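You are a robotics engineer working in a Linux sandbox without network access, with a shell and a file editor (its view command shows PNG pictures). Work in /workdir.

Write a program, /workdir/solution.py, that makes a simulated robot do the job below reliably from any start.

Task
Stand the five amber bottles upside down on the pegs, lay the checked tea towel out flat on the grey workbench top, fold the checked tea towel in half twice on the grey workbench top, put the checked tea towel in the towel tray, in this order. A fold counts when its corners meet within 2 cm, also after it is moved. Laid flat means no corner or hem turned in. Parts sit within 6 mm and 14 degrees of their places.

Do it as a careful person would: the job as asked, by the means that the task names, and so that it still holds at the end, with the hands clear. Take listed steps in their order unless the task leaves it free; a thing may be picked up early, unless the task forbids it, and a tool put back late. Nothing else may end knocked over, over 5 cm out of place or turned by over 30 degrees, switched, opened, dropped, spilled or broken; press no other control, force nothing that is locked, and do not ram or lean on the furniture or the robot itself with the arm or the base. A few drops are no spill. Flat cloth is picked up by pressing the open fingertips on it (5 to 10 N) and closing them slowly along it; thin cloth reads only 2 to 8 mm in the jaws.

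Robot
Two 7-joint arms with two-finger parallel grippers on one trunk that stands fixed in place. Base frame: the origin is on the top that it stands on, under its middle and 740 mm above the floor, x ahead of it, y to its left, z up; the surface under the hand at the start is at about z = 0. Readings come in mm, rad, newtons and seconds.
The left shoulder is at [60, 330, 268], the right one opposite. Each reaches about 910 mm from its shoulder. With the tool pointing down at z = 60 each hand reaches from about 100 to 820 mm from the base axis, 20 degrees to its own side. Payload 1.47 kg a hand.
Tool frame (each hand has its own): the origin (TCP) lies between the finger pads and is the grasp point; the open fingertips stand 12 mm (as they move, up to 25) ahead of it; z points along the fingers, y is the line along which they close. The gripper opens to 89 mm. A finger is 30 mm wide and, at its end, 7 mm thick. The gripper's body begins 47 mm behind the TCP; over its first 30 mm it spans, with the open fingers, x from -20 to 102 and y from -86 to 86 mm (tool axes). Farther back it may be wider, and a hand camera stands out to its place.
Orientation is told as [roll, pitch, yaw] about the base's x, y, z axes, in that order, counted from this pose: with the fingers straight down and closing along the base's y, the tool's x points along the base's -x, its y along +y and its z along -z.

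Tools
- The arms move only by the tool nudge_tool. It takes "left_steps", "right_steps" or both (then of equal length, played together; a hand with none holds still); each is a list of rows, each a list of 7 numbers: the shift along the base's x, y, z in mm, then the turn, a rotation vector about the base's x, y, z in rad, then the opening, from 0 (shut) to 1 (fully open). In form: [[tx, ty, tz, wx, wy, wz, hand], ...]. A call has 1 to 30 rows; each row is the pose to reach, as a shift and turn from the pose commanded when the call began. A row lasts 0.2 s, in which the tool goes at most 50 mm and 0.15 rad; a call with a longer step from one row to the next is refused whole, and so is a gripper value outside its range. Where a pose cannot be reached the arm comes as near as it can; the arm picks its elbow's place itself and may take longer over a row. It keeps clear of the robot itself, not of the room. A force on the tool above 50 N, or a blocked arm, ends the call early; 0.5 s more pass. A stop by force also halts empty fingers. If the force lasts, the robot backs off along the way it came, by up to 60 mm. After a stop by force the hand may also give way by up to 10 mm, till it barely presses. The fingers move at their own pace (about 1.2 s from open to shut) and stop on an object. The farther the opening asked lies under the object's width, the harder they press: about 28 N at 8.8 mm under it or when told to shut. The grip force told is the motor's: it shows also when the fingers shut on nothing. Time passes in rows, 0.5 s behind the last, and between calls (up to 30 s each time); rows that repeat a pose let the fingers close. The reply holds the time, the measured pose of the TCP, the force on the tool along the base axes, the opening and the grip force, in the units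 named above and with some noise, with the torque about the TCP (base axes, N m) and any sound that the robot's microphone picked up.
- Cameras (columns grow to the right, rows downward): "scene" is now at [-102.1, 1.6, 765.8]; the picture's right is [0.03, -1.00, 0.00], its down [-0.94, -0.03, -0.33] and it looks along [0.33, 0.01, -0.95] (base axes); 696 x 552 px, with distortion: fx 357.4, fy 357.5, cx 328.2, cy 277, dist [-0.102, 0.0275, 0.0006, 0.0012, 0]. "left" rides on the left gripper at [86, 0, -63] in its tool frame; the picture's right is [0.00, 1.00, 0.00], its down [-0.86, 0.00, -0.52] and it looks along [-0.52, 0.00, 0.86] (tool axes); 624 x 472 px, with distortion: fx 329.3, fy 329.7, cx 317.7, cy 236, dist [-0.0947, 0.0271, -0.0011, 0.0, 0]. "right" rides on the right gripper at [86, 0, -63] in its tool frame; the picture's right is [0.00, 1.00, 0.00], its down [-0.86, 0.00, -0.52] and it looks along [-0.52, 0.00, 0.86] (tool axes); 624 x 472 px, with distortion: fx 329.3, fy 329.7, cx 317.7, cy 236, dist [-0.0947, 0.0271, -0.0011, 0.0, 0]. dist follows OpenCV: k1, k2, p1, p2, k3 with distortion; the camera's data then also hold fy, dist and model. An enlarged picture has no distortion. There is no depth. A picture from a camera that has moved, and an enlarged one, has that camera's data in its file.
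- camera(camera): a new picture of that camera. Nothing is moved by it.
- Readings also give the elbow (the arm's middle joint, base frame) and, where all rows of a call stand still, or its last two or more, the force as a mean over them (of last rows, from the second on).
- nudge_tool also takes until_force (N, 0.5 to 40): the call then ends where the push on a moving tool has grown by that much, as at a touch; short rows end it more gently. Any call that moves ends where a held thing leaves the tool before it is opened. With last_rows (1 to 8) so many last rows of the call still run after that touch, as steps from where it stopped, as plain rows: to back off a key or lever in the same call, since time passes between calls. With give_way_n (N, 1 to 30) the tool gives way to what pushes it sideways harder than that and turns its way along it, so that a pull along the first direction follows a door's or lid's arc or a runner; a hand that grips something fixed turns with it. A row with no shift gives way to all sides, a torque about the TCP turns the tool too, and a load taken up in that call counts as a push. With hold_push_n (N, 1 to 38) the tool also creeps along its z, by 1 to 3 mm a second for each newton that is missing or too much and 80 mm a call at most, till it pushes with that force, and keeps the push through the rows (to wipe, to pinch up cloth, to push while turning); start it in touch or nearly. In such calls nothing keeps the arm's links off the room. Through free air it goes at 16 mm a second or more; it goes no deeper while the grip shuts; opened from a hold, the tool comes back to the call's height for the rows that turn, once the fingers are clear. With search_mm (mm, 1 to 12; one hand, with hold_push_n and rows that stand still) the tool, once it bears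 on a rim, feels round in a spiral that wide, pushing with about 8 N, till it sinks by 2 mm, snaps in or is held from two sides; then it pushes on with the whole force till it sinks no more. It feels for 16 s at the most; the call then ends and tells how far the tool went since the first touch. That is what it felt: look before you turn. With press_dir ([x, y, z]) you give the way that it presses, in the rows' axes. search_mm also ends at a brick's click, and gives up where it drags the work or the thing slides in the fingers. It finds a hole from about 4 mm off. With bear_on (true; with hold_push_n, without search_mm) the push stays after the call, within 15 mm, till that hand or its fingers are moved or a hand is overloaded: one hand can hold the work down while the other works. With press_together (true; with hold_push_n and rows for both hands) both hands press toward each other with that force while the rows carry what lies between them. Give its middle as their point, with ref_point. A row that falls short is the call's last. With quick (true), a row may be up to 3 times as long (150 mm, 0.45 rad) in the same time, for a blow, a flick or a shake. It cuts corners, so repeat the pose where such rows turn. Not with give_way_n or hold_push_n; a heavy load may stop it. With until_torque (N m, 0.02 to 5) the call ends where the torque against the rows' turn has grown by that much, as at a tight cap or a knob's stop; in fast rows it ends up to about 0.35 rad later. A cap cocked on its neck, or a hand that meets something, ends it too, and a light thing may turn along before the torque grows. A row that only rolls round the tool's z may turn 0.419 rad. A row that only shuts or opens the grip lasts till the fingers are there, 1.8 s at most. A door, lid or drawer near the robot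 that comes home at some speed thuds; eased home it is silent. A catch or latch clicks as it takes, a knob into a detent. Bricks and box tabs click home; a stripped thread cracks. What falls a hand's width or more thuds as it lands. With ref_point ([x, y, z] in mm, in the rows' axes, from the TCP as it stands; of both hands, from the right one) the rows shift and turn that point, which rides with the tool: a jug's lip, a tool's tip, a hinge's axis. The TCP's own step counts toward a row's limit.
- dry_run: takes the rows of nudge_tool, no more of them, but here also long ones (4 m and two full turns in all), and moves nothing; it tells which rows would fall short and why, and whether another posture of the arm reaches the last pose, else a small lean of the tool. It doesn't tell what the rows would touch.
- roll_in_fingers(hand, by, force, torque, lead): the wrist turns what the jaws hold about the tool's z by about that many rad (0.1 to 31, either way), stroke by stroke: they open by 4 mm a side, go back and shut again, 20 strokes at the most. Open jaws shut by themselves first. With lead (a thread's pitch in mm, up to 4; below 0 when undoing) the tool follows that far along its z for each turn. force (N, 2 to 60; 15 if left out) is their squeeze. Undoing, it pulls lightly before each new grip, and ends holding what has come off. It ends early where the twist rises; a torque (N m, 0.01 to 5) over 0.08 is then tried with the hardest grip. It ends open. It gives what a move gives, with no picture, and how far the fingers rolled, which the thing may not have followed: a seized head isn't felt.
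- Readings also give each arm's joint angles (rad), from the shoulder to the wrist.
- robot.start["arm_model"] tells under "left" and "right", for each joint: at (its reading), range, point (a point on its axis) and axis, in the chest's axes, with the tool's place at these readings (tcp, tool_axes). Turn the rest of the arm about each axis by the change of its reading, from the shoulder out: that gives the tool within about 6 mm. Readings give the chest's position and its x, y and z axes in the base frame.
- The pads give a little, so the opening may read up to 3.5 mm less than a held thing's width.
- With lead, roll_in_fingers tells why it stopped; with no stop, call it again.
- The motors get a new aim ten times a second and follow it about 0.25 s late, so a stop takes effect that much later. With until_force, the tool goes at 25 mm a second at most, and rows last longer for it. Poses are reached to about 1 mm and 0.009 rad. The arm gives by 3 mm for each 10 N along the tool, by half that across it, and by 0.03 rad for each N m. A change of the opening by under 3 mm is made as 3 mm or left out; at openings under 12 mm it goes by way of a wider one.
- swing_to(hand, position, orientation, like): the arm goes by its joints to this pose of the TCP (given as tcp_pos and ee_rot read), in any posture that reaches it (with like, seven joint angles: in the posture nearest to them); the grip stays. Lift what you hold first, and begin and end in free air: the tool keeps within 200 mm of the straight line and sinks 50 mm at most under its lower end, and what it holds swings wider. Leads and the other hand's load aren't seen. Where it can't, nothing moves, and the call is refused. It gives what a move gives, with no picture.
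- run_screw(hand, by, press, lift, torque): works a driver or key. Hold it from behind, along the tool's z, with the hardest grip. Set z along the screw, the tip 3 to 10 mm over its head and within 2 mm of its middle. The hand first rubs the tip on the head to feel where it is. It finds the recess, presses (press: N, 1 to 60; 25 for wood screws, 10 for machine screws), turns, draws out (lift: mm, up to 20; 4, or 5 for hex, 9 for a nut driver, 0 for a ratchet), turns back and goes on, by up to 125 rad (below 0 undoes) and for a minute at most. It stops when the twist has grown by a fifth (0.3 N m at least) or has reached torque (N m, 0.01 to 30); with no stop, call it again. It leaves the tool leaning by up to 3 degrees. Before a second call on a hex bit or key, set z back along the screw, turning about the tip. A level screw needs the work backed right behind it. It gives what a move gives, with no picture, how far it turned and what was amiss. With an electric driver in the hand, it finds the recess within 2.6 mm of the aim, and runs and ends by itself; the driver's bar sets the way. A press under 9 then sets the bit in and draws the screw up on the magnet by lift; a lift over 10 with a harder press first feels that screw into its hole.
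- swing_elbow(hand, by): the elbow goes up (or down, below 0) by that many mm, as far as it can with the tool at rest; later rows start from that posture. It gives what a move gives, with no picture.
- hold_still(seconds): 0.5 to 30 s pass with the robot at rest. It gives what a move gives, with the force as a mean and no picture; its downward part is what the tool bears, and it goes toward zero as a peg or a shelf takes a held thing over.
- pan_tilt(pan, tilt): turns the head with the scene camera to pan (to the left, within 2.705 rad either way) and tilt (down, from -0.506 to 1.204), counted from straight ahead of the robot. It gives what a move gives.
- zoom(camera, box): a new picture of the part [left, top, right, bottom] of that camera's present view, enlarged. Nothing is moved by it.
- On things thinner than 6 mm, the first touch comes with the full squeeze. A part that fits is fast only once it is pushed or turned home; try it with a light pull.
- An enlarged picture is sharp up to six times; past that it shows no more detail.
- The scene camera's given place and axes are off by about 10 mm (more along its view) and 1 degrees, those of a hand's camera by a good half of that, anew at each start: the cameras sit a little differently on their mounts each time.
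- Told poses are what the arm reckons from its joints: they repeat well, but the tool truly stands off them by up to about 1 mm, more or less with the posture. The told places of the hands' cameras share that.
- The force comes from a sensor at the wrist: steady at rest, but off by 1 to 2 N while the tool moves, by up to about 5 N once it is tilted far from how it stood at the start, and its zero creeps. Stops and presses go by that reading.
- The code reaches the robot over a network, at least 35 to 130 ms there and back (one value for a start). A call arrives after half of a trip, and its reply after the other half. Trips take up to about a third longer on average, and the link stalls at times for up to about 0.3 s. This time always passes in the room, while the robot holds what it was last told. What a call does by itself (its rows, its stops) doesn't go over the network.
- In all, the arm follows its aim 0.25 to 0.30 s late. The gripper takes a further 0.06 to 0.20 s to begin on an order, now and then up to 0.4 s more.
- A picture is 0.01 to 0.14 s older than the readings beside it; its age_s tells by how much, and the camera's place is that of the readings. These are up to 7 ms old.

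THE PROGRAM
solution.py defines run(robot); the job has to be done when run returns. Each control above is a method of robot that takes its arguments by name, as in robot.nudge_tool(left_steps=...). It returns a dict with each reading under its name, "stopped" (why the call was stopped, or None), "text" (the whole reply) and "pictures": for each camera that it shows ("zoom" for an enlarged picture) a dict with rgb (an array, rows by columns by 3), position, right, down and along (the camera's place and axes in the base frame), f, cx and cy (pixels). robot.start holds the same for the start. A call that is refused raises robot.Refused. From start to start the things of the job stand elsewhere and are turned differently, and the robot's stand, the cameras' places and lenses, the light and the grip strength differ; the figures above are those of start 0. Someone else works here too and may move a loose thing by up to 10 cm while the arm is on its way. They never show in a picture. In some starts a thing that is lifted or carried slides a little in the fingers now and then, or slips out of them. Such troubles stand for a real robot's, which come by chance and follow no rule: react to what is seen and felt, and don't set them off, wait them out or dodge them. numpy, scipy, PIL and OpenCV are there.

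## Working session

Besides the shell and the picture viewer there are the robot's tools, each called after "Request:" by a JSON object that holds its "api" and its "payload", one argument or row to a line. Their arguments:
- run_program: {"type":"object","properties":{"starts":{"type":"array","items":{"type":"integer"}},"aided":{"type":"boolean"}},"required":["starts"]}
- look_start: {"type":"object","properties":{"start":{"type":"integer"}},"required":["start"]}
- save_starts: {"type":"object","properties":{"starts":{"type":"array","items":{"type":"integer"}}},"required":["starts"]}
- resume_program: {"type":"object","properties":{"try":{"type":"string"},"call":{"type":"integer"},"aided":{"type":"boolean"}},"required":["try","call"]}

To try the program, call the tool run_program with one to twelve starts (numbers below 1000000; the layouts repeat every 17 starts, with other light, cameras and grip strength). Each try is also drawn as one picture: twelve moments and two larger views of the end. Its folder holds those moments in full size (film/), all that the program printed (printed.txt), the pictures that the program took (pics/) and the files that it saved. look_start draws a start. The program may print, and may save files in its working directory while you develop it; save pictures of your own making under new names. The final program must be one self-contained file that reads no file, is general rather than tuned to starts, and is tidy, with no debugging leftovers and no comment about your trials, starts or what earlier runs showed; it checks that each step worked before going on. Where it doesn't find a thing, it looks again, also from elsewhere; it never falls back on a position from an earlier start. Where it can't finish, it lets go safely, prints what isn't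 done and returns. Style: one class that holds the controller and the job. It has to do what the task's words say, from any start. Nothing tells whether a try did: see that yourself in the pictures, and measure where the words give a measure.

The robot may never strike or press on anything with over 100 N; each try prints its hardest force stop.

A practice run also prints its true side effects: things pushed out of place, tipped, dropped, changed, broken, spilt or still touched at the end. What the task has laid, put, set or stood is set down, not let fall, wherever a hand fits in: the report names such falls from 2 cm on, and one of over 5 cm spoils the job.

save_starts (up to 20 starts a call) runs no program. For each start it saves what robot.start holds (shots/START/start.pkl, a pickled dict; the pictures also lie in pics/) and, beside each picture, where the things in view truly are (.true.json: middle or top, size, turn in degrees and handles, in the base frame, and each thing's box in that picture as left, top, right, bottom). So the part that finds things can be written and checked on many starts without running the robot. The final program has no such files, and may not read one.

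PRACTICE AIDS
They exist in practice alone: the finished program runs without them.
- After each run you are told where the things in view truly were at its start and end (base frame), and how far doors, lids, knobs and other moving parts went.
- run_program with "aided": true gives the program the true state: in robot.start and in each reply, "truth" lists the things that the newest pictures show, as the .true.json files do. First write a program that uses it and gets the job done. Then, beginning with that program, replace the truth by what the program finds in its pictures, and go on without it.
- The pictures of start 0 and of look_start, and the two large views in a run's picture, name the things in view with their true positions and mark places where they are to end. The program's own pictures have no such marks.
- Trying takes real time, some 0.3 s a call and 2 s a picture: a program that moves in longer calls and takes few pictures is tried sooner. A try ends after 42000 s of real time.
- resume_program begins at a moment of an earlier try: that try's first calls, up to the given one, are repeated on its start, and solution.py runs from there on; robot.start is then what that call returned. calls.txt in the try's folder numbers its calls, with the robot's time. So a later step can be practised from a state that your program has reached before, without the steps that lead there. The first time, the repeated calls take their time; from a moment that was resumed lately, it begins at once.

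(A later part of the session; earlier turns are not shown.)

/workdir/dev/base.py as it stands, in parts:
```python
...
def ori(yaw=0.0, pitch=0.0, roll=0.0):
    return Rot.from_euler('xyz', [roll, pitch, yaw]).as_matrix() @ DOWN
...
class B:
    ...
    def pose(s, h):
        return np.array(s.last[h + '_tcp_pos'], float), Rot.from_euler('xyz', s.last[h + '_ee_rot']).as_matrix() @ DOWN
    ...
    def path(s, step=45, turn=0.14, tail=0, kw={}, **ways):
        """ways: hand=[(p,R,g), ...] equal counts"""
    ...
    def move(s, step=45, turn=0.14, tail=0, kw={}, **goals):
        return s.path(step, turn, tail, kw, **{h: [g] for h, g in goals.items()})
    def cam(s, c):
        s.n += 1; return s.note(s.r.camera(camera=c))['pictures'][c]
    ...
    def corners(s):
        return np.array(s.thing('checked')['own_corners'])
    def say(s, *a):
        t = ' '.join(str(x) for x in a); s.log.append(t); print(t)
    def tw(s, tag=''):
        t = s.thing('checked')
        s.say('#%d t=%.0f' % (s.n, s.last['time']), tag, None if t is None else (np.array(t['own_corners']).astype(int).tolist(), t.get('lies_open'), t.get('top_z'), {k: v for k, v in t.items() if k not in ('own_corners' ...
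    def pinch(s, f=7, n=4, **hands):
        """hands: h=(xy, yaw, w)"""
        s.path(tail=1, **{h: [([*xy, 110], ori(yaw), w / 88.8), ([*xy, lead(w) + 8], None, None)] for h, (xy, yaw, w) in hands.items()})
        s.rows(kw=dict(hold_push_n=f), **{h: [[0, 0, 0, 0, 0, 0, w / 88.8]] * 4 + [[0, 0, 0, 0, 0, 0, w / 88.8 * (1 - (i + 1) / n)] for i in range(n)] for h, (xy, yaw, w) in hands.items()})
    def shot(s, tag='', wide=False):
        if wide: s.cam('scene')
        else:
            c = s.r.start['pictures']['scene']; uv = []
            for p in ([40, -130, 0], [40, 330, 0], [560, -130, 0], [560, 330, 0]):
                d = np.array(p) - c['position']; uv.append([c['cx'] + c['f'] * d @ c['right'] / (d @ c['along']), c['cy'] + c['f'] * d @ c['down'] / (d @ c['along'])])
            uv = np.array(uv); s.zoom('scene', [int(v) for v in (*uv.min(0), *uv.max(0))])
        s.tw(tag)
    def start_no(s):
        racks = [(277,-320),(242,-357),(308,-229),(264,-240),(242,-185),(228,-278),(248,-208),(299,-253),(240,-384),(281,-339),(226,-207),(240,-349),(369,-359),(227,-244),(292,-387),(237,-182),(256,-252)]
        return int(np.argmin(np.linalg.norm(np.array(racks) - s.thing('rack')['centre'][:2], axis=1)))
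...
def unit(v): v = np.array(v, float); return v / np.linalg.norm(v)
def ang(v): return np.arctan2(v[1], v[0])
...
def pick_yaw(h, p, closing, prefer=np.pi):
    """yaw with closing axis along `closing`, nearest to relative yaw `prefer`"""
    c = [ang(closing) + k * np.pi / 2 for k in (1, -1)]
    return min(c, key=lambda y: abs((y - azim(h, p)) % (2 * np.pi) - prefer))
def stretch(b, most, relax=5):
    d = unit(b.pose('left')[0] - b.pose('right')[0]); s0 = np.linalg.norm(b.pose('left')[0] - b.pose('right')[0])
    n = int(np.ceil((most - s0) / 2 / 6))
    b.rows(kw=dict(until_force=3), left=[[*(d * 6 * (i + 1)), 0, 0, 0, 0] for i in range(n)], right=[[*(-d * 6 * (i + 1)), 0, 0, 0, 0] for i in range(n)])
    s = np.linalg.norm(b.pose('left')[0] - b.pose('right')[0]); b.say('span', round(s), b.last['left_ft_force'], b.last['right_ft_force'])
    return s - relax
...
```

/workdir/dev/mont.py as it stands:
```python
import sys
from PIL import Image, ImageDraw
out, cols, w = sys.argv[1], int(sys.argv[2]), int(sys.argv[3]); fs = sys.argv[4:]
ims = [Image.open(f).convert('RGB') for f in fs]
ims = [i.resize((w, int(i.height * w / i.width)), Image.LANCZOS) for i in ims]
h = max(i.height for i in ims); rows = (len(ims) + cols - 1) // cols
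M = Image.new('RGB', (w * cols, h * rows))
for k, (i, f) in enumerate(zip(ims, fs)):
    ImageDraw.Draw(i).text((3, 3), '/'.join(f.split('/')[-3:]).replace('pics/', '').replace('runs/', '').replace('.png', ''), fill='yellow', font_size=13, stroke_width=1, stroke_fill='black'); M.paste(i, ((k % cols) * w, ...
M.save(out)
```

Request:
{"api": "run_program", "payload": {
  "starts": [13,9,5,3,2,7,12,15],
  "aided": true
}}

```text
start 13: the program ran to its end; ended at 47 s after 23 calls; force stops 0; side effects: tea towel is still touched; picture: runs/007_start13/film.png
truly, at the start (base frame, mm): draining rack middle [227.0, -244.0, 52.0], turned -95.0 degrees; amber bottle middle [378.0, -404.0, 27.0], turned 82.0 degrees; amber bottle middle [386.0, -350.0, 27.0], turned 82.0 degrees; amber bottle middle [393.0, -298.0, 27.0], turned 82.0 degrees; amber bottle middle [401.0, -247.0, 27.0], turned 82.0 degrees; amber bottle middle [407.0, -198.0, 27.0], turned 82.0 degrees; checked tea towel middle [261.0, 110.0, 19.0], its own corners [[270.0, -32.0, 1.0], [325.0, 89.0, 2.0], [210.0, 199.0, 1.0], [190.0, 66.0, 1.0]], 27% lying open; grey workbench top top [123.0, 28.0, 0.0], turned 90.0 degrees; towel tray top [345.0, 426.0, 4.0], turned 91.0 degrees; rinsing board middle [320.0, -289.0, 8.0], turned 82.0 degrees; towel tray middle [345.0, 426.0, 13.0], turned 91.0 degrees
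truly, at the end (base frame, mm): draining rack middle [227.0, -244.0, 52.0], turned -95.0 degrees; amber bottle middle [378.0, -404.0, 27.0], turned 82.0 degrees; amber bottle middle [386.0, -350.0, 27.0], turned 82.0 degrees; amber bottle middle [393.0, -298.0, 27.0], turned 82.0 degrees; amber bottle middle [401.0, -247.0, 27.0], turned 82.0 degrees; amber bottle middle [407.0, -198.0, 27.0], turned 82.0 degrees; checked tea towel middle [191.0, 224.0, 14.0], its own corners [[380.0, 135.0, 1.0], [302.0, 237.0, 1.0], [137.0, 260.0, 11.0], [144.0, 283.0, 1.0]], 26% lying open; grey workbench top top [123.0, 28.0, 0.0], turned 90.0 degrees; towel tray top [345.0, 426.0, 4.0], turned 91.0 degrees; rinsing board middle [320.0, -289.0, 8.0], turned 82.0 degrees; towel tray middle [345.0, 426.0, 13.0], turned 91.0 degrees
option 1 w 60
span 323 [0.4, -4.4, -0.4] [-0.2, 4.4, 0.1]
#5 t=12 diag ([[411, -69, 373], [432, 222, 143], [404, 265, 361], [367, 177, 288]], 0.17, 406.0, '') w 4.8 8.7
#7 t=15 laid ([[533, -196, 86], [449, 60, 1], [526, 124, 71], [477, 52, 9]], 0.23, 119.0, '') w 4.8 8.0
#11 t=19 released ([[523, -167, 1], [449, 60, 1], [525, 125, 71], [472, 58, 10]], 0.25, 118.0, '') w 4.8 61.9
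#15 t=24 pinched ([[516, -173, 1], [449, 60, 1], [525, 137, 56], [471, 61, 12]], 0.25, 105.0, '') w 4.8 59.3
span 334 [-0.1, -0.3, -0.6] [0.0, 0.1, 0.2]
#18 t=33 short ([[464, 203, 199], [456, 220, 262], [427, 253, 482], [369, 235, 393]], 0.1, 529.0, '') w 4.8 0.0
#20 t=42 down ([[381, 135, 1], [301, 237, 1], [130, 264, 12], [144, 282, 1]], 0.24, 67.0, '') w 4.8 0.0
#23 t=46 flat ([[380, 135, 1], [302, 237, 1], [137, 260, 11], [144, 283, 1]], 0.26, 62.0, '') w 44.8 44.8

start 9: the program ran to its end; ended at 67 s after 26 calls; force stops 0; side effects: none; picture: runs/007_start9/film.png
truly, at the start (base frame, mm): draining rack middle [281.0, -339.0, 52.0], turned 104.0 degrees; amber bottle middle [456.0, -404.0, 27.0], turned 94.0 degrees; amber bottle middle [452.0, -349.0, 27.0], turned 94.0 degrees; amber bottle middle [448.0, -297.0, 27.0], turned 94.0 degrees; amber bottle middle [444.0, -245.0, 27.0], turned 94.0 degrees; amber bottle middle [441.0, -196.0, 27.0], turned 94.0 degrees; checked tea towel middle [261.0, 110.0, 19.0], its own corners [[270.0, -32.0, 1.0], [325.0, 89.0, 2.0], [210.0, 199.0, 1.0], [190.0, 66.0, 1.0]], 27% lying open; grey workbench top top [123.0, 28.0, 0.0], turned 90.0 degrees; towel tray top [347.0, 418.0, 4.0], turned 92.0 degrees; rinsing board middle [374.0, -304.0, 8.0], turned 94.0 degrees
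truly, at the end (base frame, mm): draining rack middle [281.0, -339.0, 52.0], turned 104.0 degrees; amber bottle middle [456.0, -404.0, 27.0], turned 94.0 degrees; amber bottle middle [452.0, -349.0, 27.0], turned 94.0 degrees; amber bottle middle [448.0, -297.0, 27.0], turned 94.0 degrees; amber bottle middle [444.0, -245.0, 27.0], turned 94.0 degrees; amber bottle middle [441.0, -196.0, 27.0], turned 94.0 degrees; checked tea towel middle [404.0, 237.0, 17.0], its own corners [[327.0, 109.0, 2.0], [323.0, 265.0, 10.0], [521.0, 281.0, 1.0], [424.0, 225.0, 1.0]], 21% lying open; grey workbench top top [123.0, 28.0, 0.0], turned 90.0 degrees; towel tray top [347.0, 418.0, 4.0], turned 92.0 degrees; rinsing board middle [374.0, -304.0, 8.0], turned 94.0 degrees; towel tray middle [347.0, 418.0, 13.0], turned 92.0 degrees
option 2 w 60
span 316 [0.3, -7.4, -0.7] [-0.4, 7.1, 0.4]
#5 t=16 diag ([[406, -64, 377], [433, 230, 135], [403, 261, 359], [366, 173, 287]], 0.15, 404.0, '') w 5.2 2.4
#7 t=19 laid ([[529, -199, 86], [425, 80, 2], [525, 113, 70], [478, 34, 10]], 0.25, 116.0, '') w 5.2 2.4
#11 t=24 released ([[512, -180, 9], [425, 80, 2], [524, 116, 69], [477, 40, 13]], 0.27, 114.0, '') w 4.9 62.3
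#15 t=31 pinched ([[511, -180, 10], [425, 80, 2], [525, 116, 67], [477, 40, 13]], 0.27, 113.0, '') w 4.9 0.0
span 332 [-0.1, -0.3, -0.5] [-0.4, 0.0, 0.2]
#18 t=40 short ([[341, 256, 177], [446, 224, 224], [435, 259, 446], [382, 302, 359]], 0.1, 493.0, '') w 4.9 0.0
#22 t=56 down ([[324, 110, 3], [322, 266, 11], [496, 263, 1], [423, 226, 1]], 0.19, 55.0, '') w 4.9 0.0
#26 t=67 flat ([[327, 109, 2], [323, 265, 10], [521, 281, 1], [424, 225, 1]], 0.21, 57.0, '') w 44.8 44.1

start 5: the program ran to its end; ended at 41 s after 24 calls; force stops 0; side effects: none; picture: runs/007_start5/film.png
truly, at the start (base frame, mm): draining rack middle [228.0, -278.0, 52.0], turned 76.0 degrees; amber bottle middle [409.0, -381.0, 27.0], turned 88.0 degrees; amber bottle middle [411.0, -326.0, 27.0], turned 88.0 degrees; amber bottle middle [413.0, -274.0, 27.0], turned 88.0 degrees; amber bottle middle [414.0, -222.0, 27.0], turned 88.0 degrees; amber bottle middle [416.0, -173.0, 27.0], turned 88.0 degrees; checked tea towel middle [261.0, 110.0, 19.0], its own corners [[270.0, -32.0, 1.0], [325.0, 89.0, 2.0], [210.0, 199.0, 1.0], [190.0, 66.0, 1.0]], 27% lying open; grey workbench top top [123.0, 28.0, 0.0], turned 90.0 degrees; towel tray top [348.0, 367.0, 4.0], turned 87.0 degrees; rinsing board middle [339.0, -273.0, 8.0], turned 88.0 degrees; towel tray middle [348.0, 367.0, 13.0], turned 87.0 degrees
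truly, at the end (base frame, mm): draining rack middle [228.0, -278.0, 52.0], turned 76.0 degrees; amber bottle middle [409.0, -381.0, 27.0], turned 88.0 degrees; amber bottle middle [411.0, -326.0, 27.0], turned 88.0 degrees; amber bottle middle [413.0, -274.0, 27.0], turned 88.0 degrees; amber bottle middle [414.0, -222.0, 27.0], turned 88.0 degrees; amber bottle middle [416.0, -173.0, 27.0], turned 88.0 degrees; checked tea towel middle [412.0, 153.0, 24.0], its own corners [[355.0, 80.0, 1.0], [415.0, 130.0, 1.0], [454.0, 236.0, 26.0], [327.0, 155.0, 1.0]], 21% lying open; grey workbench top top [123.0, 28.0, 0.0], turned 90.0 degrees; towel tray top [348.0, 367.0, 4.0], turned 87.0 degrees; rinsing board middle [339.0, -273.0, 8.0], turned 88.0 degrees; towel tray middle [348.0, 367.0, 13.0], turned 87.0 degrees
option 1 w 80
span 316 [-0.1, -5.7, -0.5] [-0.2, 5.3, 0.1]
#5 t=12 diag ([[405, -64, 378], [434, 221, 131], [407, 267, 360], [377, 171, 283]], 0.16, 398.0, '') w 7.2 2.8
#7 t=16 laid ([[529, -189, 86], [437, 69, 1], [528, 131, 71], [480, 45, 3]], 0.26, 109.0, '') w 6.8 2.8
#11 t=20 released ([[509, -176, 1], [437, 69, 1], [527, 131, 70], [477, 52, 2]], 0.27, 108.0, '') w 6.5 62.0
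#15 t=26 pinched ([[509, -176, 1], [437, 69, 1], [527, 131, 70], [477, 52, 2]], 0.27, 108.0, '') w 6.5 0.0
span 101 [0.4, -0.1, -0.7] [-0.4, 0.6, 1.2]
#18 t=29 short ([[508, -151, 1], [446, 84, 1], [527, 141, 96], [481, 82, 7]], 0.26, 134.0, '') w 6.5 0.0
#21 t=32 down ([[353, 79, 1], [390, 136, 26], [406, 153, 256], [349, 134, 161]], 0.08, 299.0, '') w 6.5 0.0
#24 t=41 flat ([[355, 80, 1], [415, 130, 1], [454, 236, 26], [327, 155, 1]], 0.21, 87.0, '') w 44.5 44.0

start 3: the program ran to its end; ended at 68 s after 26 calls; force stops 1, the hardest at 64 N; side effects: none; picture: runs/007_start3/film.png
truly, at the start (base frame, mm): draining rack middle [264.0, -240.0, 52.0], turned 164.0 degrees; amber bottle middle [453.0, -377.0, 27.0], turned 87.0 degrees; amber bottle middle [456.0, -322.0, 27.0], turned 87.0 degrees; amber bottle middle [459.0, -270.0, 27.0], turned 87.0 degrees; amber bottle middle [462.0, -218.0, 27.0], turned 87.0 degrees; amber bottle middle [465.0, -169.0, 27.0], turned 87.0 degrees; checked tea towel middle [261.0, 110.0, 19.0], its own corners [[270.0, -32.0, 1.0], [325.0, 89.0, 2.0], [210.0, 199.0, 1.0], [190.0, 66.0, 1.0]], 27% lying open; grey workbench top top [123.0, 28.0, 0.0], turned 90.0 degrees; towel tray top [324.0, 399.0, 4.0], turned 91.0 degrees; rinsing board middle [385.0, -267.0, 8.0], turned 87.0 degrees; towel tray middle [324.0, 399.0, 13.0], turned 91.0 degrees
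truly, at the end (base frame, mm): draining rack middle [264.0, -240.0, 52.0], turned 164.0 degrees; amber bottle middle [453.0, -377.0, 27.0], turned 87.0 degrees; amber bottle middle [456.0, -322.0, 27.0], turned 87.0 degrees; amber bottle middle [459.0, -270.0, 27.0], turned 87.0 degrees; amber bottle middle [462.0, -218.0, 27.0], turned 87.0 degrees; amber bottle middle [465.0, -169.0, 27.0], turned 87.0 degrees; checked tea towel middle [396.0, 230.0, 20.0], its own corners [[252.0, 122.0, 1.0], [326.0, 245.0, 30.0], [494.0, 271.0, 1.0], [431.0, 263.0, 25.0]], 20% lying open; grey workbench top top [123.0, 28.0, 0.0], turned 90.0 degrees; towel tray top [324.0, 399.0, 4.0], turned 91.0 degrees; rinsing board middle [385.0, -267.0, 8.0], turned 87.0 degrees; towel tray middle [324.0, 399.0, 13.0], turned 91.0 degrees
option 2 w 80
span 315 [0.5, -6.4, 0.0] [-0.4, 6.1, 0.3]
#5 t=15 diag ([[404, -61, 372], [431, 215, 144], [397, 254, 371], [378, 173, 288]], 0.16, 409.0, '') w 5.3 2.4
#7 t=19 laid ([[528, -181, 81], [435, 55, 1], [520, 121, 81], [486, 45, 9]], 0.24, 119.0, '') w 4.8 2.4
#11 t=23 released ([[512, -164, 10], [435, 55, 1], [519, 123, 80], [481, 61, 9]], 0.26, 118.0, '') w 4.8 62.0
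#15 t=32 pinched ([[508, -161, 10], [436, 58, 1], [521, 142, 62], [481, 71, 13]], 0.27, 99.0, '') w 4.8 0.0
span 337 [-0.2, -0.1, -0.7] [-0.1, 0.1, -0.1]
#18 t=41 short ([[358, 231, 154], [438, 226, 222], [429, 260, 450], [404, 298, 359]], 0.09, 488.0, '') w 4.8 0.0
#22 t=57 down ([[251, 122, 1], [325, 244, 31], [486, 256, 4], [430, 265, 19]], 0.18, 58.0, '') w 5.3 0.0
#26 t=68 flat ([[252, 122, 1], [326, 245, 30], [494, 271, 1], [431, 263, 25]], 0.2, 57.0, '') w 44.0 44.4

start 2: the program ran to its end; ended at 41 s after 24 calls; force stops 0; side effects: none; picture: runs/007_start2/film.png
truly, at the start (base frame, mm): draining rack middle [308.0, -229.0, 52.0], turned -98.0 degrees; amber bottle middle [415.0, -406.0, 27.0], turned 82.0 degrees; amber bottle middle [423.0, -351.0, 27.0], turned 82.0 degrees; amber bottle middle [431.0, -300.0, 27.0], turned 82.0 degrees; amber bottle middle [438.0, -248.0, 27.0], turned 82.0 degrees; amber bottle middle [445.0, -200.0, 27.0], turned 82.0 degrees; checked tea towel middle [261.0, 110.0, 19.0], its own corners [[270.0, -32.0, 1.0], [325.0, 89.0, 2.0], [211.0, 198.0, 1.0], [190.0, 63.0, 1.0]], 27% lying open; grey workbench top top [123.0, 28.0, 0.0], turned 90.0 degrees; towel tray top [348.0, 373.0, 4.0], turned 94.0 degrees; rinsing board middle [357.0, -290.0, 8.0], turned 82.0 degrees; towel tray middle [348.0, 373.0, 13.0], turned 94.0 degrees
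truly, at the end (base frame, mm): draining rack middle [308.0, -229.0, 52.0], turned -98.0 degrees; amber bottle middle [415.0, -406.0, 27.0], turned 82.0 degrees; amber bottle middle [423.0, -351.0, 27.0], turned 82.0 degrees; amber bottle middle [431.0, -300.0, 27.0], turned 82.0 degrees; amber bottle middle [438.0, -248.0, 27.0], turned 82.0 degrees; amber bottle middle [445.0, -200.0, 27.0], turned 82.0 degrees; checked tea towel middle [394.0, 139.0, 21.0], its own corners [[433.0, 113.0, 3.0], [454.0, 155.0, 1.0], [422.0, 240.0, 1.0], [319.0, 163.0, 1.0]], 19% lying open; grey workbench top top [123.0, 28.0, 0.0], turned 90.0 degrees; towel tray top [348.0, 373.0, 4.0], turned 94.0 degrees
option 1 w 60
span 319 [0.8, -5.9, -0.6] [-0.7, 5.7, 0.1]
#5 t=15 diag ([[405, -65, 379], [441, 224, 137], [408, 264, 359], [369, 177, 277]], 0.18, 410.0, '') w 4.8 2.7
#7 t=19 laid ([[530, -193, 88], [449, 71, 1], [530, 123, 69], [437, 49, 15]], 0.24, 119.0, '') w 4.4 2.3
#11 t=23 released ([[509, -179, 4], [449, 71, 1], [529, 125, 68], [437, 49, 15]], 0.26, 118.0, '') w 4.4 61.9
#15 t=30 pinched ([[509, -179, 4], [449, 71, 1], [529, 125, 68], [437, 49, 15]], 0.26, 118.0, '') w 4.4 0.0
span 105 [1.2, 0.1, -1.0] [-1.1, -0.5, 0.5]
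#18 t=32 short ([[537, -150, 2], [453, 79, 1], [527, 136, 95], [429, 89, 12]], 0.23, 144.0, '') w 4.4 0.0
#21 t=37 down ([[433, 91, 74], [416, 123, 117], [413, 152, 347], [352, 163, 259]], 0.1, 394.0, '') w 4.4 0.0
#24 t=41 flat ([[433, 113, 3], [454, 155, 1], [422, 240, 1], [319, 163, 1]], 0.19, 73.0, '') w 44.3 44.3

start 7: the program ran to its end; ended at 65 s after 26 calls; force stops 1, the hardest at 65 N; side effects: none; picture: runs/007_start7/film.png
truly, at the start (base frame, mm): draining rack middle [299.0, -253.0, 52.0], turned 112.0 degrees; amber bottle middle [445.0, -392.0, 27.0], turned 96.0 degrees; amber bottle middle [440.0, -337.0, 27.0], turned 96.0 degrees; amber bottle middle [435.0, -285.0, 27.0], turned 96.0 degrees; amber bottle middle [430.0, -233.0, 27.0], turned 96.0 degrees; amber bottle middle [425.0, -185.0, 27.0], turned 96.0 degrees; checked tea towel middle [261.0, 110.0, 19.0], its own corners [[270.0, -32.0, 1.0], [325.0, 89.0, 2.0], [210.0, 199.0, 1.0], [190.0, 66.0, 1.0]], 27% lying open; grey workbench top top [123.0, 28.0, 0.0], turned 90.0 degrees; towel tray top [360.0, 373.0, 4.0], turned 87.0 degrees; rinsing board middle [361.0, -294.0, 8.0], turned 96.0 degrees; towel tray middle [360.0, 373.0, 13.0], turned 87.0 degrees
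truly, at the end (base frame, mm): draining rack middle [299.0, -253.0, 52.0], turned 112.0 degrees; amber bottle middle [445.0, -392.0, 27.0], turned 96.0 degrees; amber bottle middle [440.0, -337.0, 27.0], turned 96.0 degrees; amber bottle middle [435.0, -285.0, 27.0], turned 96.0 degrees; amber bottle middle [430.0, -233.0, 27.0], turned 96.0 degrees; amber bottle middle [425.0, -185.0, 27.0], turned 96.0 degrees; checked tea towel middle [411.0, 223.0, 24.0], its own corners [[269.0, 143.0, 9.0], [369.0, 226.0, 72.0], [505.0, 260.0, 24.0], [503.0, 229.0, 23.0]], 23% lying open; grey workbench top top [123.0, 28.0, 0.0], turned 90.0 degrees; towel tray top [357.0, 375.0, 4.0], turned 86.0 degrees; towel tray middle [357.0, 375.0, 13.0], turned 86.0 degrees; rinsing board middle [361.0, -294.0, 8.0], turned 96.0 degrees
option 2 w 60
span 317 [0.3, -5.2, -0.7] [-0.3, 4.8, 0.0]
#5 t=15 diag ([[410, -65, 377], [416, 219, 137], [406, 259, 359], [359, 175, 286]], 0.16, 408.0, '') w 4.8 3.2
#7 t=19 laid ([[531, -187, 86], [433, 72, 2], [528, 123, 69], [471, 45, 11]], 0.25, 118.0, '') w 4.8 3.2
#11 t=23 released ([[508, -170, 1], [433, 72, 2], [527, 125, 68], [469, 46, 15]], 0.27, 118.0, '') w 4.4 61.6
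#15 t=30 pinched ([[508, -170, 1], [433, 72, 2], [526, 126, 65], [469, 46, 14]], 0.27, 114.0, '') w 4.4 0.0
span 333 [0.0, 0.1, -0.3] [-0.2, -0.1, 0.0]
#18 t=40 short ([[432, 212, 163], [436, 240, 221], [437, 258, 449], [394, 295, 364]], 0.1, 499.0, '') w 4.4 0.0
#22 t=55 down ([[269, 143, 9], [365, 231, 68], [492, 241, 28], [500, 234, 25]], 0.19, 70.0, '') w 4.8 0.0
#26 t=65 flat ([[269, 143, 9], [369, 226, 72], [505, 260, 24], [503, 229, 23]], 0.23, 72.0, '') w 44.8 44.4

start 12: the program ran to its end; ended at 42 s after 24 calls; force stops 0; side effects: none; picture: runs/007_start12/film.png
truly, at the start (base frame, mm): draining rack middle [369.0, -359.0, 52.0], turned -86.0 degrees; amber bottle middle [464.0, -373.0, 27.0], turned 94.0 degrees; amber bottle middle [460.0, -318.0, 27.0], turned 94.0 degrees; amber bottle middle [457.0, -266.0, 27.0], turned 94.0 degrees; amber bottle middle [453.0, -214.0, 27.0], turned 94.0 degrees; amber bottle middle [450.0, -165.0, 27.0], turned 94.0 degrees; checked tea towel middle [261.0, 110.0, 19.0], its own corners [[270.0, -32.0, 1.0], [325.0, 89.0, 2.0], [210.0, 199.0, 1.0], [190.0, 66.0, 1.0]], 27% lying open; grey workbench top top [123.0, 28.0, 0.0], turned 90.0 degrees; towel tray top [354.0, 383.0, 4.0], turned 95.0 degrees; rinsing board middle [383.0, -272.0, 8.0], turned 94.0 degrees; towel tray middle [354.0, 383.0, 13.0], turned 95.0 degrees
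truly, at the end (base frame, mm): draining rack middle [369.0, -359.0, 52.0], turned -86.0 degrees; amber bottle middle [464.0, -373.0, 27.0], turned 94.0 degrees; amber bottle middle [460.0, -318.0, 27.0], turned 94.0 degrees; amber bottle middle [457.0, -266.0, 27.0], turned 94.0 degrees; amber bottle middle [453.0, -214.0, 27.0], turned 94.0 degrees; amber bottle middle [450.0, -165.0, 27.0], turned 94.0 degrees; checked tea towel middle [365.0, 147.0, 21.0], its own corners [[377.0, 110.0, 1.0], [409.0, 156.0, 1.0], [500.0, 194.0, 1.0], [304.0, 182.0, 5.0]], 19% lying open; grey workbench top top [123.0, 28.0, 0.0], turned 90.0 degrees; towel tray top [354.0, 383.0, 4.0], turned 95.0 degrees; rinsing board middle [383.0, -272.0, 8.0], turned 94.0 degrees; towel tray middle [354.0, 383.0, 13.0], turned 95.0 degrees
option 1 w 80
span 317 [0.3, -6.7, -0.4] [-0.3, 7.1, -0.1]
#5 t=15 diag ([[403, -63, 372], [431, 230, 129], [393, 298, 359], [370, 175, 276]], 0.19, 405.0, '') w 3.5 2.9
#7 t=19 laid ([[526, -199, 84], [427, 80, 2], [530, 162, 73], [465, 38, 2]], 0.23, 116.0, '') w 3.5 2.4
#11 t=23 released ([[526, -189, 1], [427, 80, 2], [527, 164, 70], [466, 41, 2]], 0.27, 114.0, '') w 3.2 62.4
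#15 t=30 pinched ([[526, -189, 1], [427, 80, 2], [527, 164, 70], [466, 41, 2]], 0.27, 114.0, '') w 3.2 0.0
span 110 [0.1, 0.2, -0.3] [0.0, -0.2, 0.1]
#18 t=32 short ([[542, -167, -1], [427, 86, 1], [534, 176, 90], [471, 64, 3]], 0.26, 133.0, '') w 3.2 0.0
#21 t=36 down ([[373, 98, 1], [401, 154, 38], [417, 202, 254], [319, 158, 166]], 0.1, 302.0, '') w 3.2 0.0
#24 t=42 flat ([[377, 110, 1], [409, 156, 1], [500, 194, 1], [304, 182, 5]], 0.19, 85.0, '') w 44.0 44.0

start 15: the program ran to its end; ended at 65 s after 26 calls; force stops 0; side effects: none; picture: runs/007_start15/film.png
truly, at the start (base frame, mm): draining rack middle [237.0, -182.0, 52.0], turned 78.0 degrees; amber bottle middle [440.0, -367.0, 27.0], turned 100.0 degrees; amber bottle middle [431.0, -313.0, 27.0], turned 100.0 degrees; amber bottle middle [422.0, -261.0, 27.0], turned 100.0 degrees; amber bottle middle [414.0, -210.0, 27.0], turned 100.0 degrees; amber bottle middle [405.0, -162.0, 27.0], turned 100.0 degrees; checked tea towel middle [261.0, 110.0, 19.0], its own corners [[270.0, -32.0, 1.0], [325.0, 89.0, 2.0], [210.0, 199.0, 1.0], [190.0, 66.0, 1.0]], 27% lying open; grey workbench top top [123.0, 28.0, 0.0], turned 90.0 degrees; towel tray top [361.0, 438.0, 4.0], turned 88.0 degrees; rinsing board middle [350.0, -275.0, 8.0], turned 100.0 degrees; towel tray middle [361.0, 438.0, 13.0], turned 88.0 degrees
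truly, at the end (base frame, mm): draining rack middle [237.0, -182.0, 52.0], turned 78.0 degrees; amber bottle middle [440.0, -367.0, 27.0], turned 100.0 degrees; amber bottle middle [431.0, -313.0, 27.0], turned 100.0 degrees; amber bottle middle [422.0, -261.0, 27.0], turned 100.0 degrees; amber bottle middle [414.0, -210.0, 27.0], turned 100.0 degrees; amber bottle middle [405.0, -162.0, 27.0], turned 100.0 degrees; checked tea towel middle [397.0, 254.0, 17.0], its own corners [[245.0, 212.0, 9.0], [342.0, 297.0, 1.0], [511.0, 296.0, 1.0], [395.0, 254.0, 15.0]], 21% lying open; grey workbench top top [123.0, 28.0, 0.0], turned 90.0 degrees; towel tray top [361.0, 440.0, 4.0], turned 89.0 degrees; rinsing board middle [350.0, -275.0, 8.0], turned 100.0 degrees; towel tray middle [361.0, 440.0, 13.0], turned 89.0 degrees
option 2 w 80
span 323 [0.2, -6.4, -0.7] [0.3, 6.3, 0.2]
#5 t=15 diag ([[399, -68, 381], [469, 225, 126], [405, 265, 361], [376, 170, 285]], 0.17, 406.0, '') w 4.8 2.9
#7 t=19 laid ([[522, -166, 91], [455, 117, 1], [525, 153, 73], [482, 66, 18]], 0.22, 118.0, '') w 4.4 2.3
#11 t=23 released ([[525, -152, 1], [455, 117, 1], [525, 155, 72], [480, 64, 29]], 0.24, 117.0, '') w 4.4 62.4
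#15 t=30 pinched ([[525, -152, 1], [455, 117, 1], [525, 155, 72], [480, 64, 29]], 0.24, 117.0, '') w 4.4 0.0
span 317 [0.2, 0.1, 0.1] [0.5, 0.2, 0.3]
#18 t=36 short ([[574, 89, -185], [472, 153, 2], [549, 253, 46], [521, 143, 28]], 0.18, 90.0, '') w 4.4 0.0
#22 t=53 down ([[245, 212, 9], [342, 296, 2], [499, 286, 1], [395, 253, 15]], 0.2, 57.0, '') w 4.0 0.0
#26 t=64 flat ([[245, 212, 9], [342, 297, 1], [511, 296, 1], [395, 254, 15]], 0.21, 57.0, '') w 43.9 43.9
```

```bash
cd /workdir; python3 dev/mont.py /tmp/a.png 7 280 $(for d in $(ls -d runs/007*); do ls $d/pics/*.png | grep -v 000_; done); grep -H "stopped" runs/007*/log.txt | grep -v "as was asked" | cut -c1-200
```

```text
runs/007_start3/log.txt:#13 8 rows t=28.4 real 34 stopped in row 7 (left hand): the force on the tool passed its limit at 64 N (the readings are from after the stop) (hand on the other arm); the comma
runs/007_start7/log.txt:#21 7 rows t=55.4 real 44 stopped in row 7 (left hand): the force on the tool passed its limit at 65 N (the readings are from after the stop); the commanded pose is now the mea
```

View /tmp/a.png

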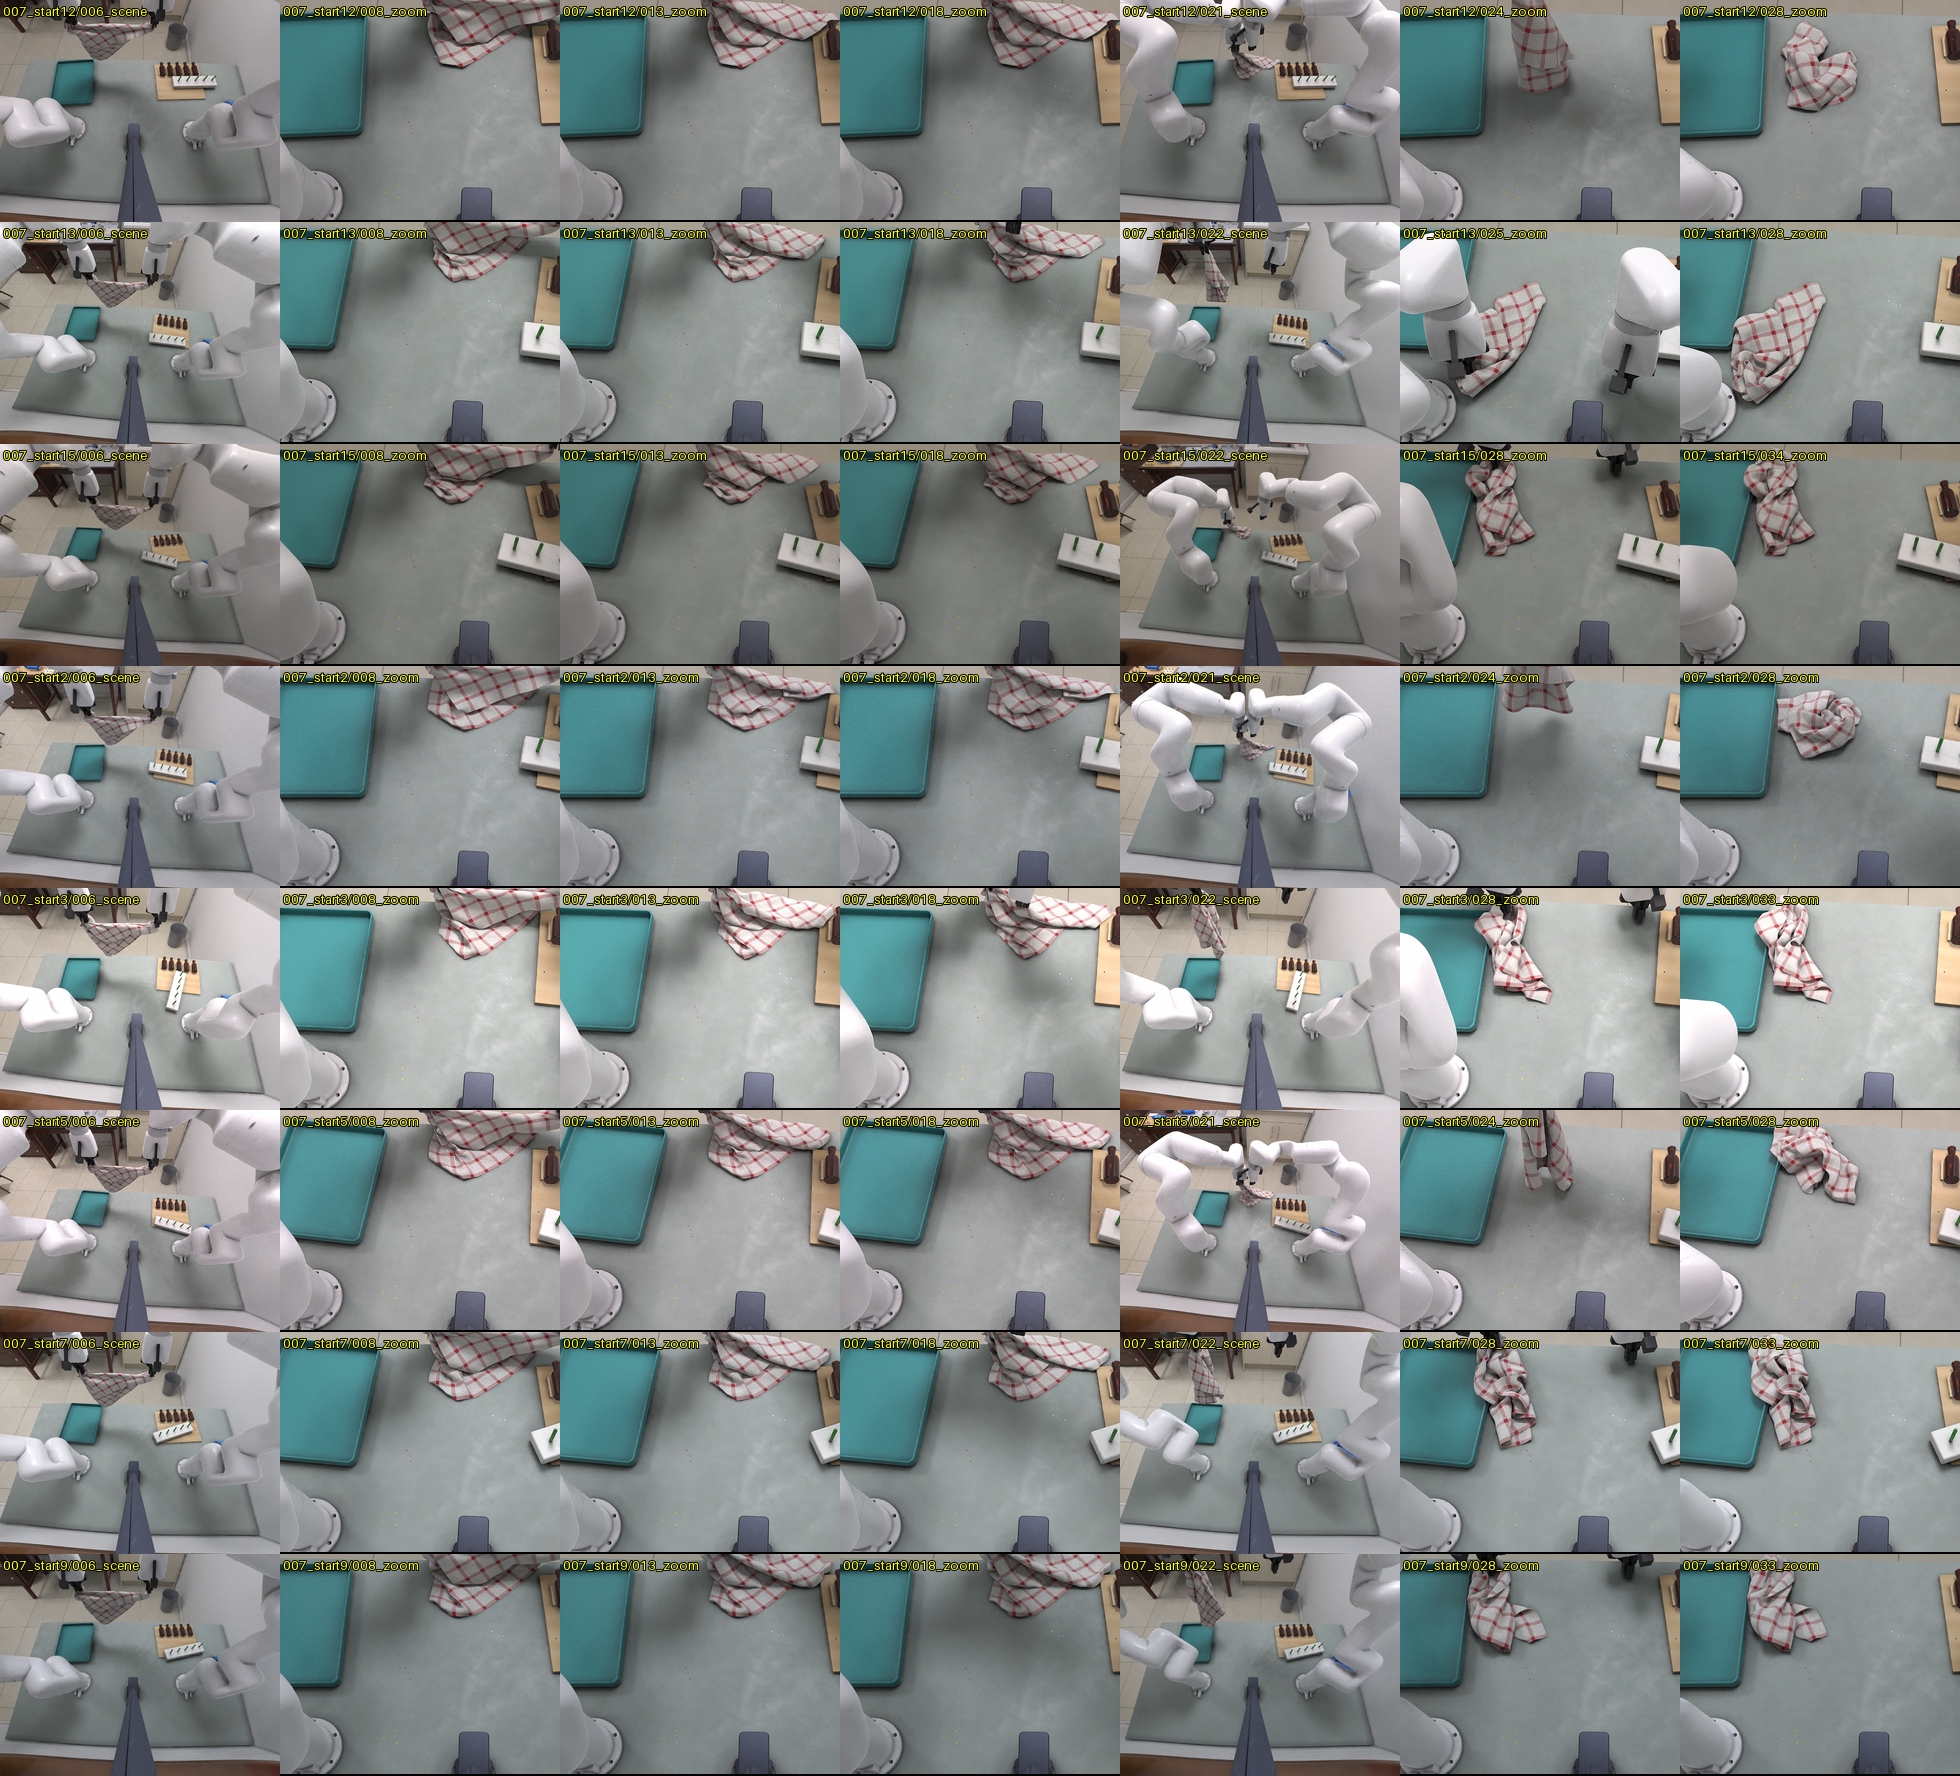

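```bash
cd /workdir; python3 - <<'EOF'
from PIL import Image
a=Image.open('runs/007_start9/pics/006_scene.png').crop((180,0,420,150)).resize((720,450),Image.LANCZOS)
b=Image.open('runs/005_start13/pics/007_zoom.png'); c=Image.open('runs/005_start9/pics/010_zoom.png')
M=Image.new('RGB',(720+696*2-200,470)); M.paste(a,(0,0)); M.paste(b,(720,0)); M.paste(c.crop((150,0,696,470)),(720+696,0)); M.save('/tmp/a.png')
EOF
cut -c1-420 runs/007_start9/log.txt | sed -n '2,6p;24,32p'
```

```text
#1 12 rows t=3.0 real 21  {'r': ([283.2, -5.1, 28.8], [-0.002, 0.0, -0.467], [-0.3, 0.1, 0.3], 64.0, [66.1, -215.9, 543.2], [1.873, 0.253, -0.857, 2.512, 0.408, 0.499, -2.004]), 'l': ([232.2, 183.2, 28.6], [0.004, 0.002, 0.928], [0.0, 0.1, 0.6], 64.0, [17.0, 363.0, 561.2], [0.686, -0.361, 0.031, 3.101, 0.035, 0.405, -1.531])}
#2 7 rows t=11.1 real 186  {'r': ([284.5, -3.7, 27.6], [0.009, -0.002, -0.47], [-0.3, -0.7, 7.8], 2.8, [66.9, -215.1, 542.9], [1.855, 0.255, -0.836, 2.515, 0.417, 0.48, -2.009]), 'l': ([234.0, 181.0, 29.6], [-0.011, 0.0, 0.929], [0.6, -1.1, 6.8], 10.5, [16.1, 363.0, 561.1], [0.684, -0.361, 0.035, 3.101, 0.031, 0.391, -1.524])}
#3 12 rows t=14.1 real 53  {'l': ([397.7, 250.5, 397.2], [0.003, -0.002, 0.002], [0.2, -4.6, -0.5], 5.2, [12.9, 406.1, 552.0], [0.784, -0.461, -0.396, 1.953, -0.176, 1.616, -2.723]), 'r': ([397.7, -59.3, 398.6], [-0.002, 0.0, 0.007], [-0.2, 4.9, 0.1], 4.5, [131.2, -377.0, 552.9], [1.991, -0.332, -1.073, 1.679, -0.291, 1.625, -2.222])}
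#4 16 rows t=15.5 real 21 stopped in row 3 (right hand): the force on the tool changed by as much as was asked; the commanded pose now lies on the row's line, as far along as the tool go {'l': ([398.5, 253.2, 398.2], [0.0, -0.003, -0.001], [0.3, -7.4, -0.7], 5.2, [11.9, 406.0, 551.9], [0.782, -0.463, -0.401, 1.951, -0.176, 1.616, -2.731]), 'r': ([398.3, -63.1, 399.7], [0.007, -0.002, 0.011], [-0.4, 7.1, 0.4], 2.4, [1
span 316 [0.3, -7.4, -0.7] [-0.4, 7.1, 0.4]
#21 7 rows t=56.0 real 39  {'l': ([497.5, 253.0, 31.5], [-0.092, 0.286, -0.309], [-3.6, -1.0, 14.9], 4.9, [217.0, 225.1, 498.0], [-2.384, -0.539, 2.494, 2.025, 0.421, 1.03, 2.697]), 'r': ([495.0, -72.3, 27.5], [0.084, 0.286, 0.307], [-3.1, -2.0, 7.2], 0.0, [330.0, -410.0, 364.9], [2.676, -1.182, -1.876, 1.735, -0.939, 1.367, -2.367])}
#22 t=56 down ([[324, 110, 3], [322, 266, 11], [496, 263, 1], [423, 226, 1]], 0.19, 55.0, '') w 4.9 0.0
#23 1 rows t=59.0 real 38  {'l': ([499.5, 252.4, 33.2], [-0.094, 0.286, -0.309], [-0.1, -0.2, -0.1], 44.8, [217.0, 225.1, 498.0], [-2.381, -0.541, 2.489, 2.016, 0.422, 1.038, 2.697]), 'r': ([494.8, -72.2, 28.5], [0.085, 0.283, 0.309], [-0.2, 0.6, 2.3], 44.1, [330.0, -411.1, 365.0], [2.672, -1.18, -1.874, 1.74, -0.941, 1.363, -2.365])}
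#24 30 rows t=65.6 real 31  {'l': ([427.9, 339.0, 269.5], [0.042, -0.017, 2.121], [-0.1, -0.1, -0.3], 44.8, [21.1, 424.9, 547.9], [-2.306, 0.464, 2.412, 2.236, -0.298, 1.319, -0.77]), 'r': ([432.2, -228.8, 273.2], [-0.033, 0.014, -1.339], [-0.5, -0.2, 0.0], 44.1, [105.0, -493.0, 512.9], [1.573, -0.681, -1.028, 2.159, -0.55, 1.431, -1.042])}
#25 4 rows t=67.1 real 6  {'l': ([416.2, 350.2, 292.5], [0.004, 0.002, 1.571], [-0.1, -0.3, -0.2], 44.8, [5.1, 460.0, 529.9], [-2.229, 0.613, 2.388, 2.236, -0.408, 1.396, -1.239]), 'r': ([419.8, -250.6, 297.5], [0.002, 0.006, -1.574], [-0.4, 0.1, 0.2], 44.1, [76.0, -501.8, 509.9], [1.422, -0.719, -0.897, 2.18, -0.539, 1.471, -0.843])}
#26 t=67 flat ([[327, 109, 2], [323, 265, 10], [521, 281, 1], [424, 225, 1]], 0.21, 57.0, '') w 44.8 44.1
```

View /tmp/a.png

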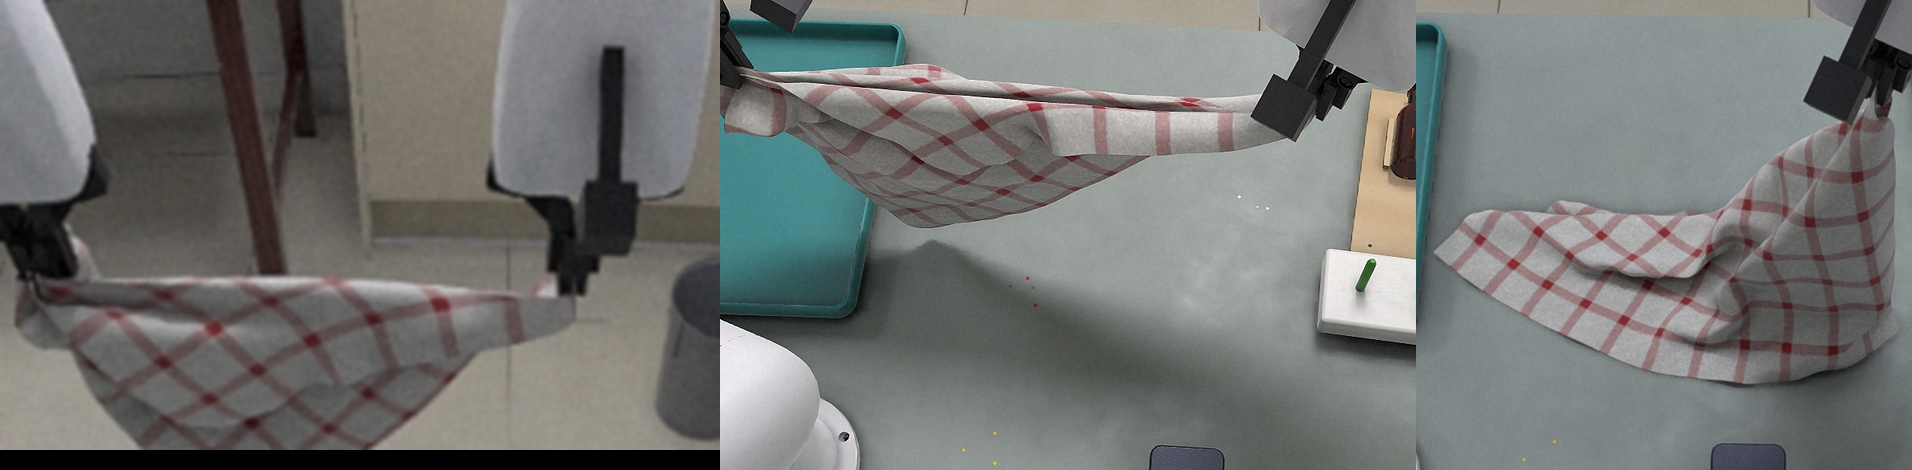

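```bash
cd /workdir && cat > dev/e7.py <<'EOF'
SG = {'left': 1, 'right': -1}
def other(h): return 'left' if h == 'right' else 'right'
def tip_pinch(b, h, c, bs, w, out, off):
    p = c[:2] + bs * (w / 2 - out); y = pick_yaw(h, p, bs, 1.8 if h == 'left' else 4.5); off[h] = y - ang(bs)
    b.move(**{h: ([*p, 200], ori(y), w / 88.8)})
    b.pinch(n=3, **{h: (p, y, w)})
    b.cam(h); b.tw('pinched ' + h)
def job(b):
    k = b.start_no(); c = b.corners()
    i = [13, 9, 5, 3, 2, 7].index(k)
    w, out = [(50, 0), (65, 0), (80, 0), (50, -12), (65, -12), (65, 10)][i]; yc = 80
    b.say('w', w, 'out', out); off = {}
    b.move(left=([420, 330, 300], ori(1.57), 1))
    b.pinch(n=3, right=([296, -5], -0.47, 70)); off['right'] = -0.47 - ang([0.45, 0.89])
    b.path(right=[([296, 20, 200], None, 0), ([300, 130, 590], ori(-0.9), 0)], tail=5)
    b.path(step=30, right=[([320, 115, 520], None, 0), ([540, -70, 290], None, 0)])
    b.shot('tip'); c = b.corners()
    tip_pinch(b, 'left', c[2], unit(b.pose('right')[0][:2] - c[2][:2]), w, out, off)
    Rl, Rr = ori(-np.pi / 2 + off['left'] + 0.4), ori(np.pi / 2 + off['right'] - 0.4)
    b.path(left=[(b.pose('left')[0] + [0, 0, 100], None, 0), ([420, 290, 400], Rl, 0)], right=[(b.pose('right')[0] + [0, 0, 50], None, 0), ([420, -110, 400], Rr, 0)], step=40)
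    s = stretch(b, 560, 12)
    b.shot('diag', True); c = b.corners()
    j = 1 if c[1][2] < c[3][2] else 3
    mid = (b.pose('left')[0][1] + b.pose('right')[0][1]) / 2; m = yc - (c[j][1] - mid)
    drop = 400 - c[j][2]
    b.path(step=30, **{h: [([340, m + SG[h] * s / 2, drop + 10], None, 0), ([550, m + SG[h] * s / 2, 90], None, 0)] for h in SG})
    b.shot('laid')
EOF
cat dev/base.py dev/e7.py > solution.py
```

```text
(no output)
```

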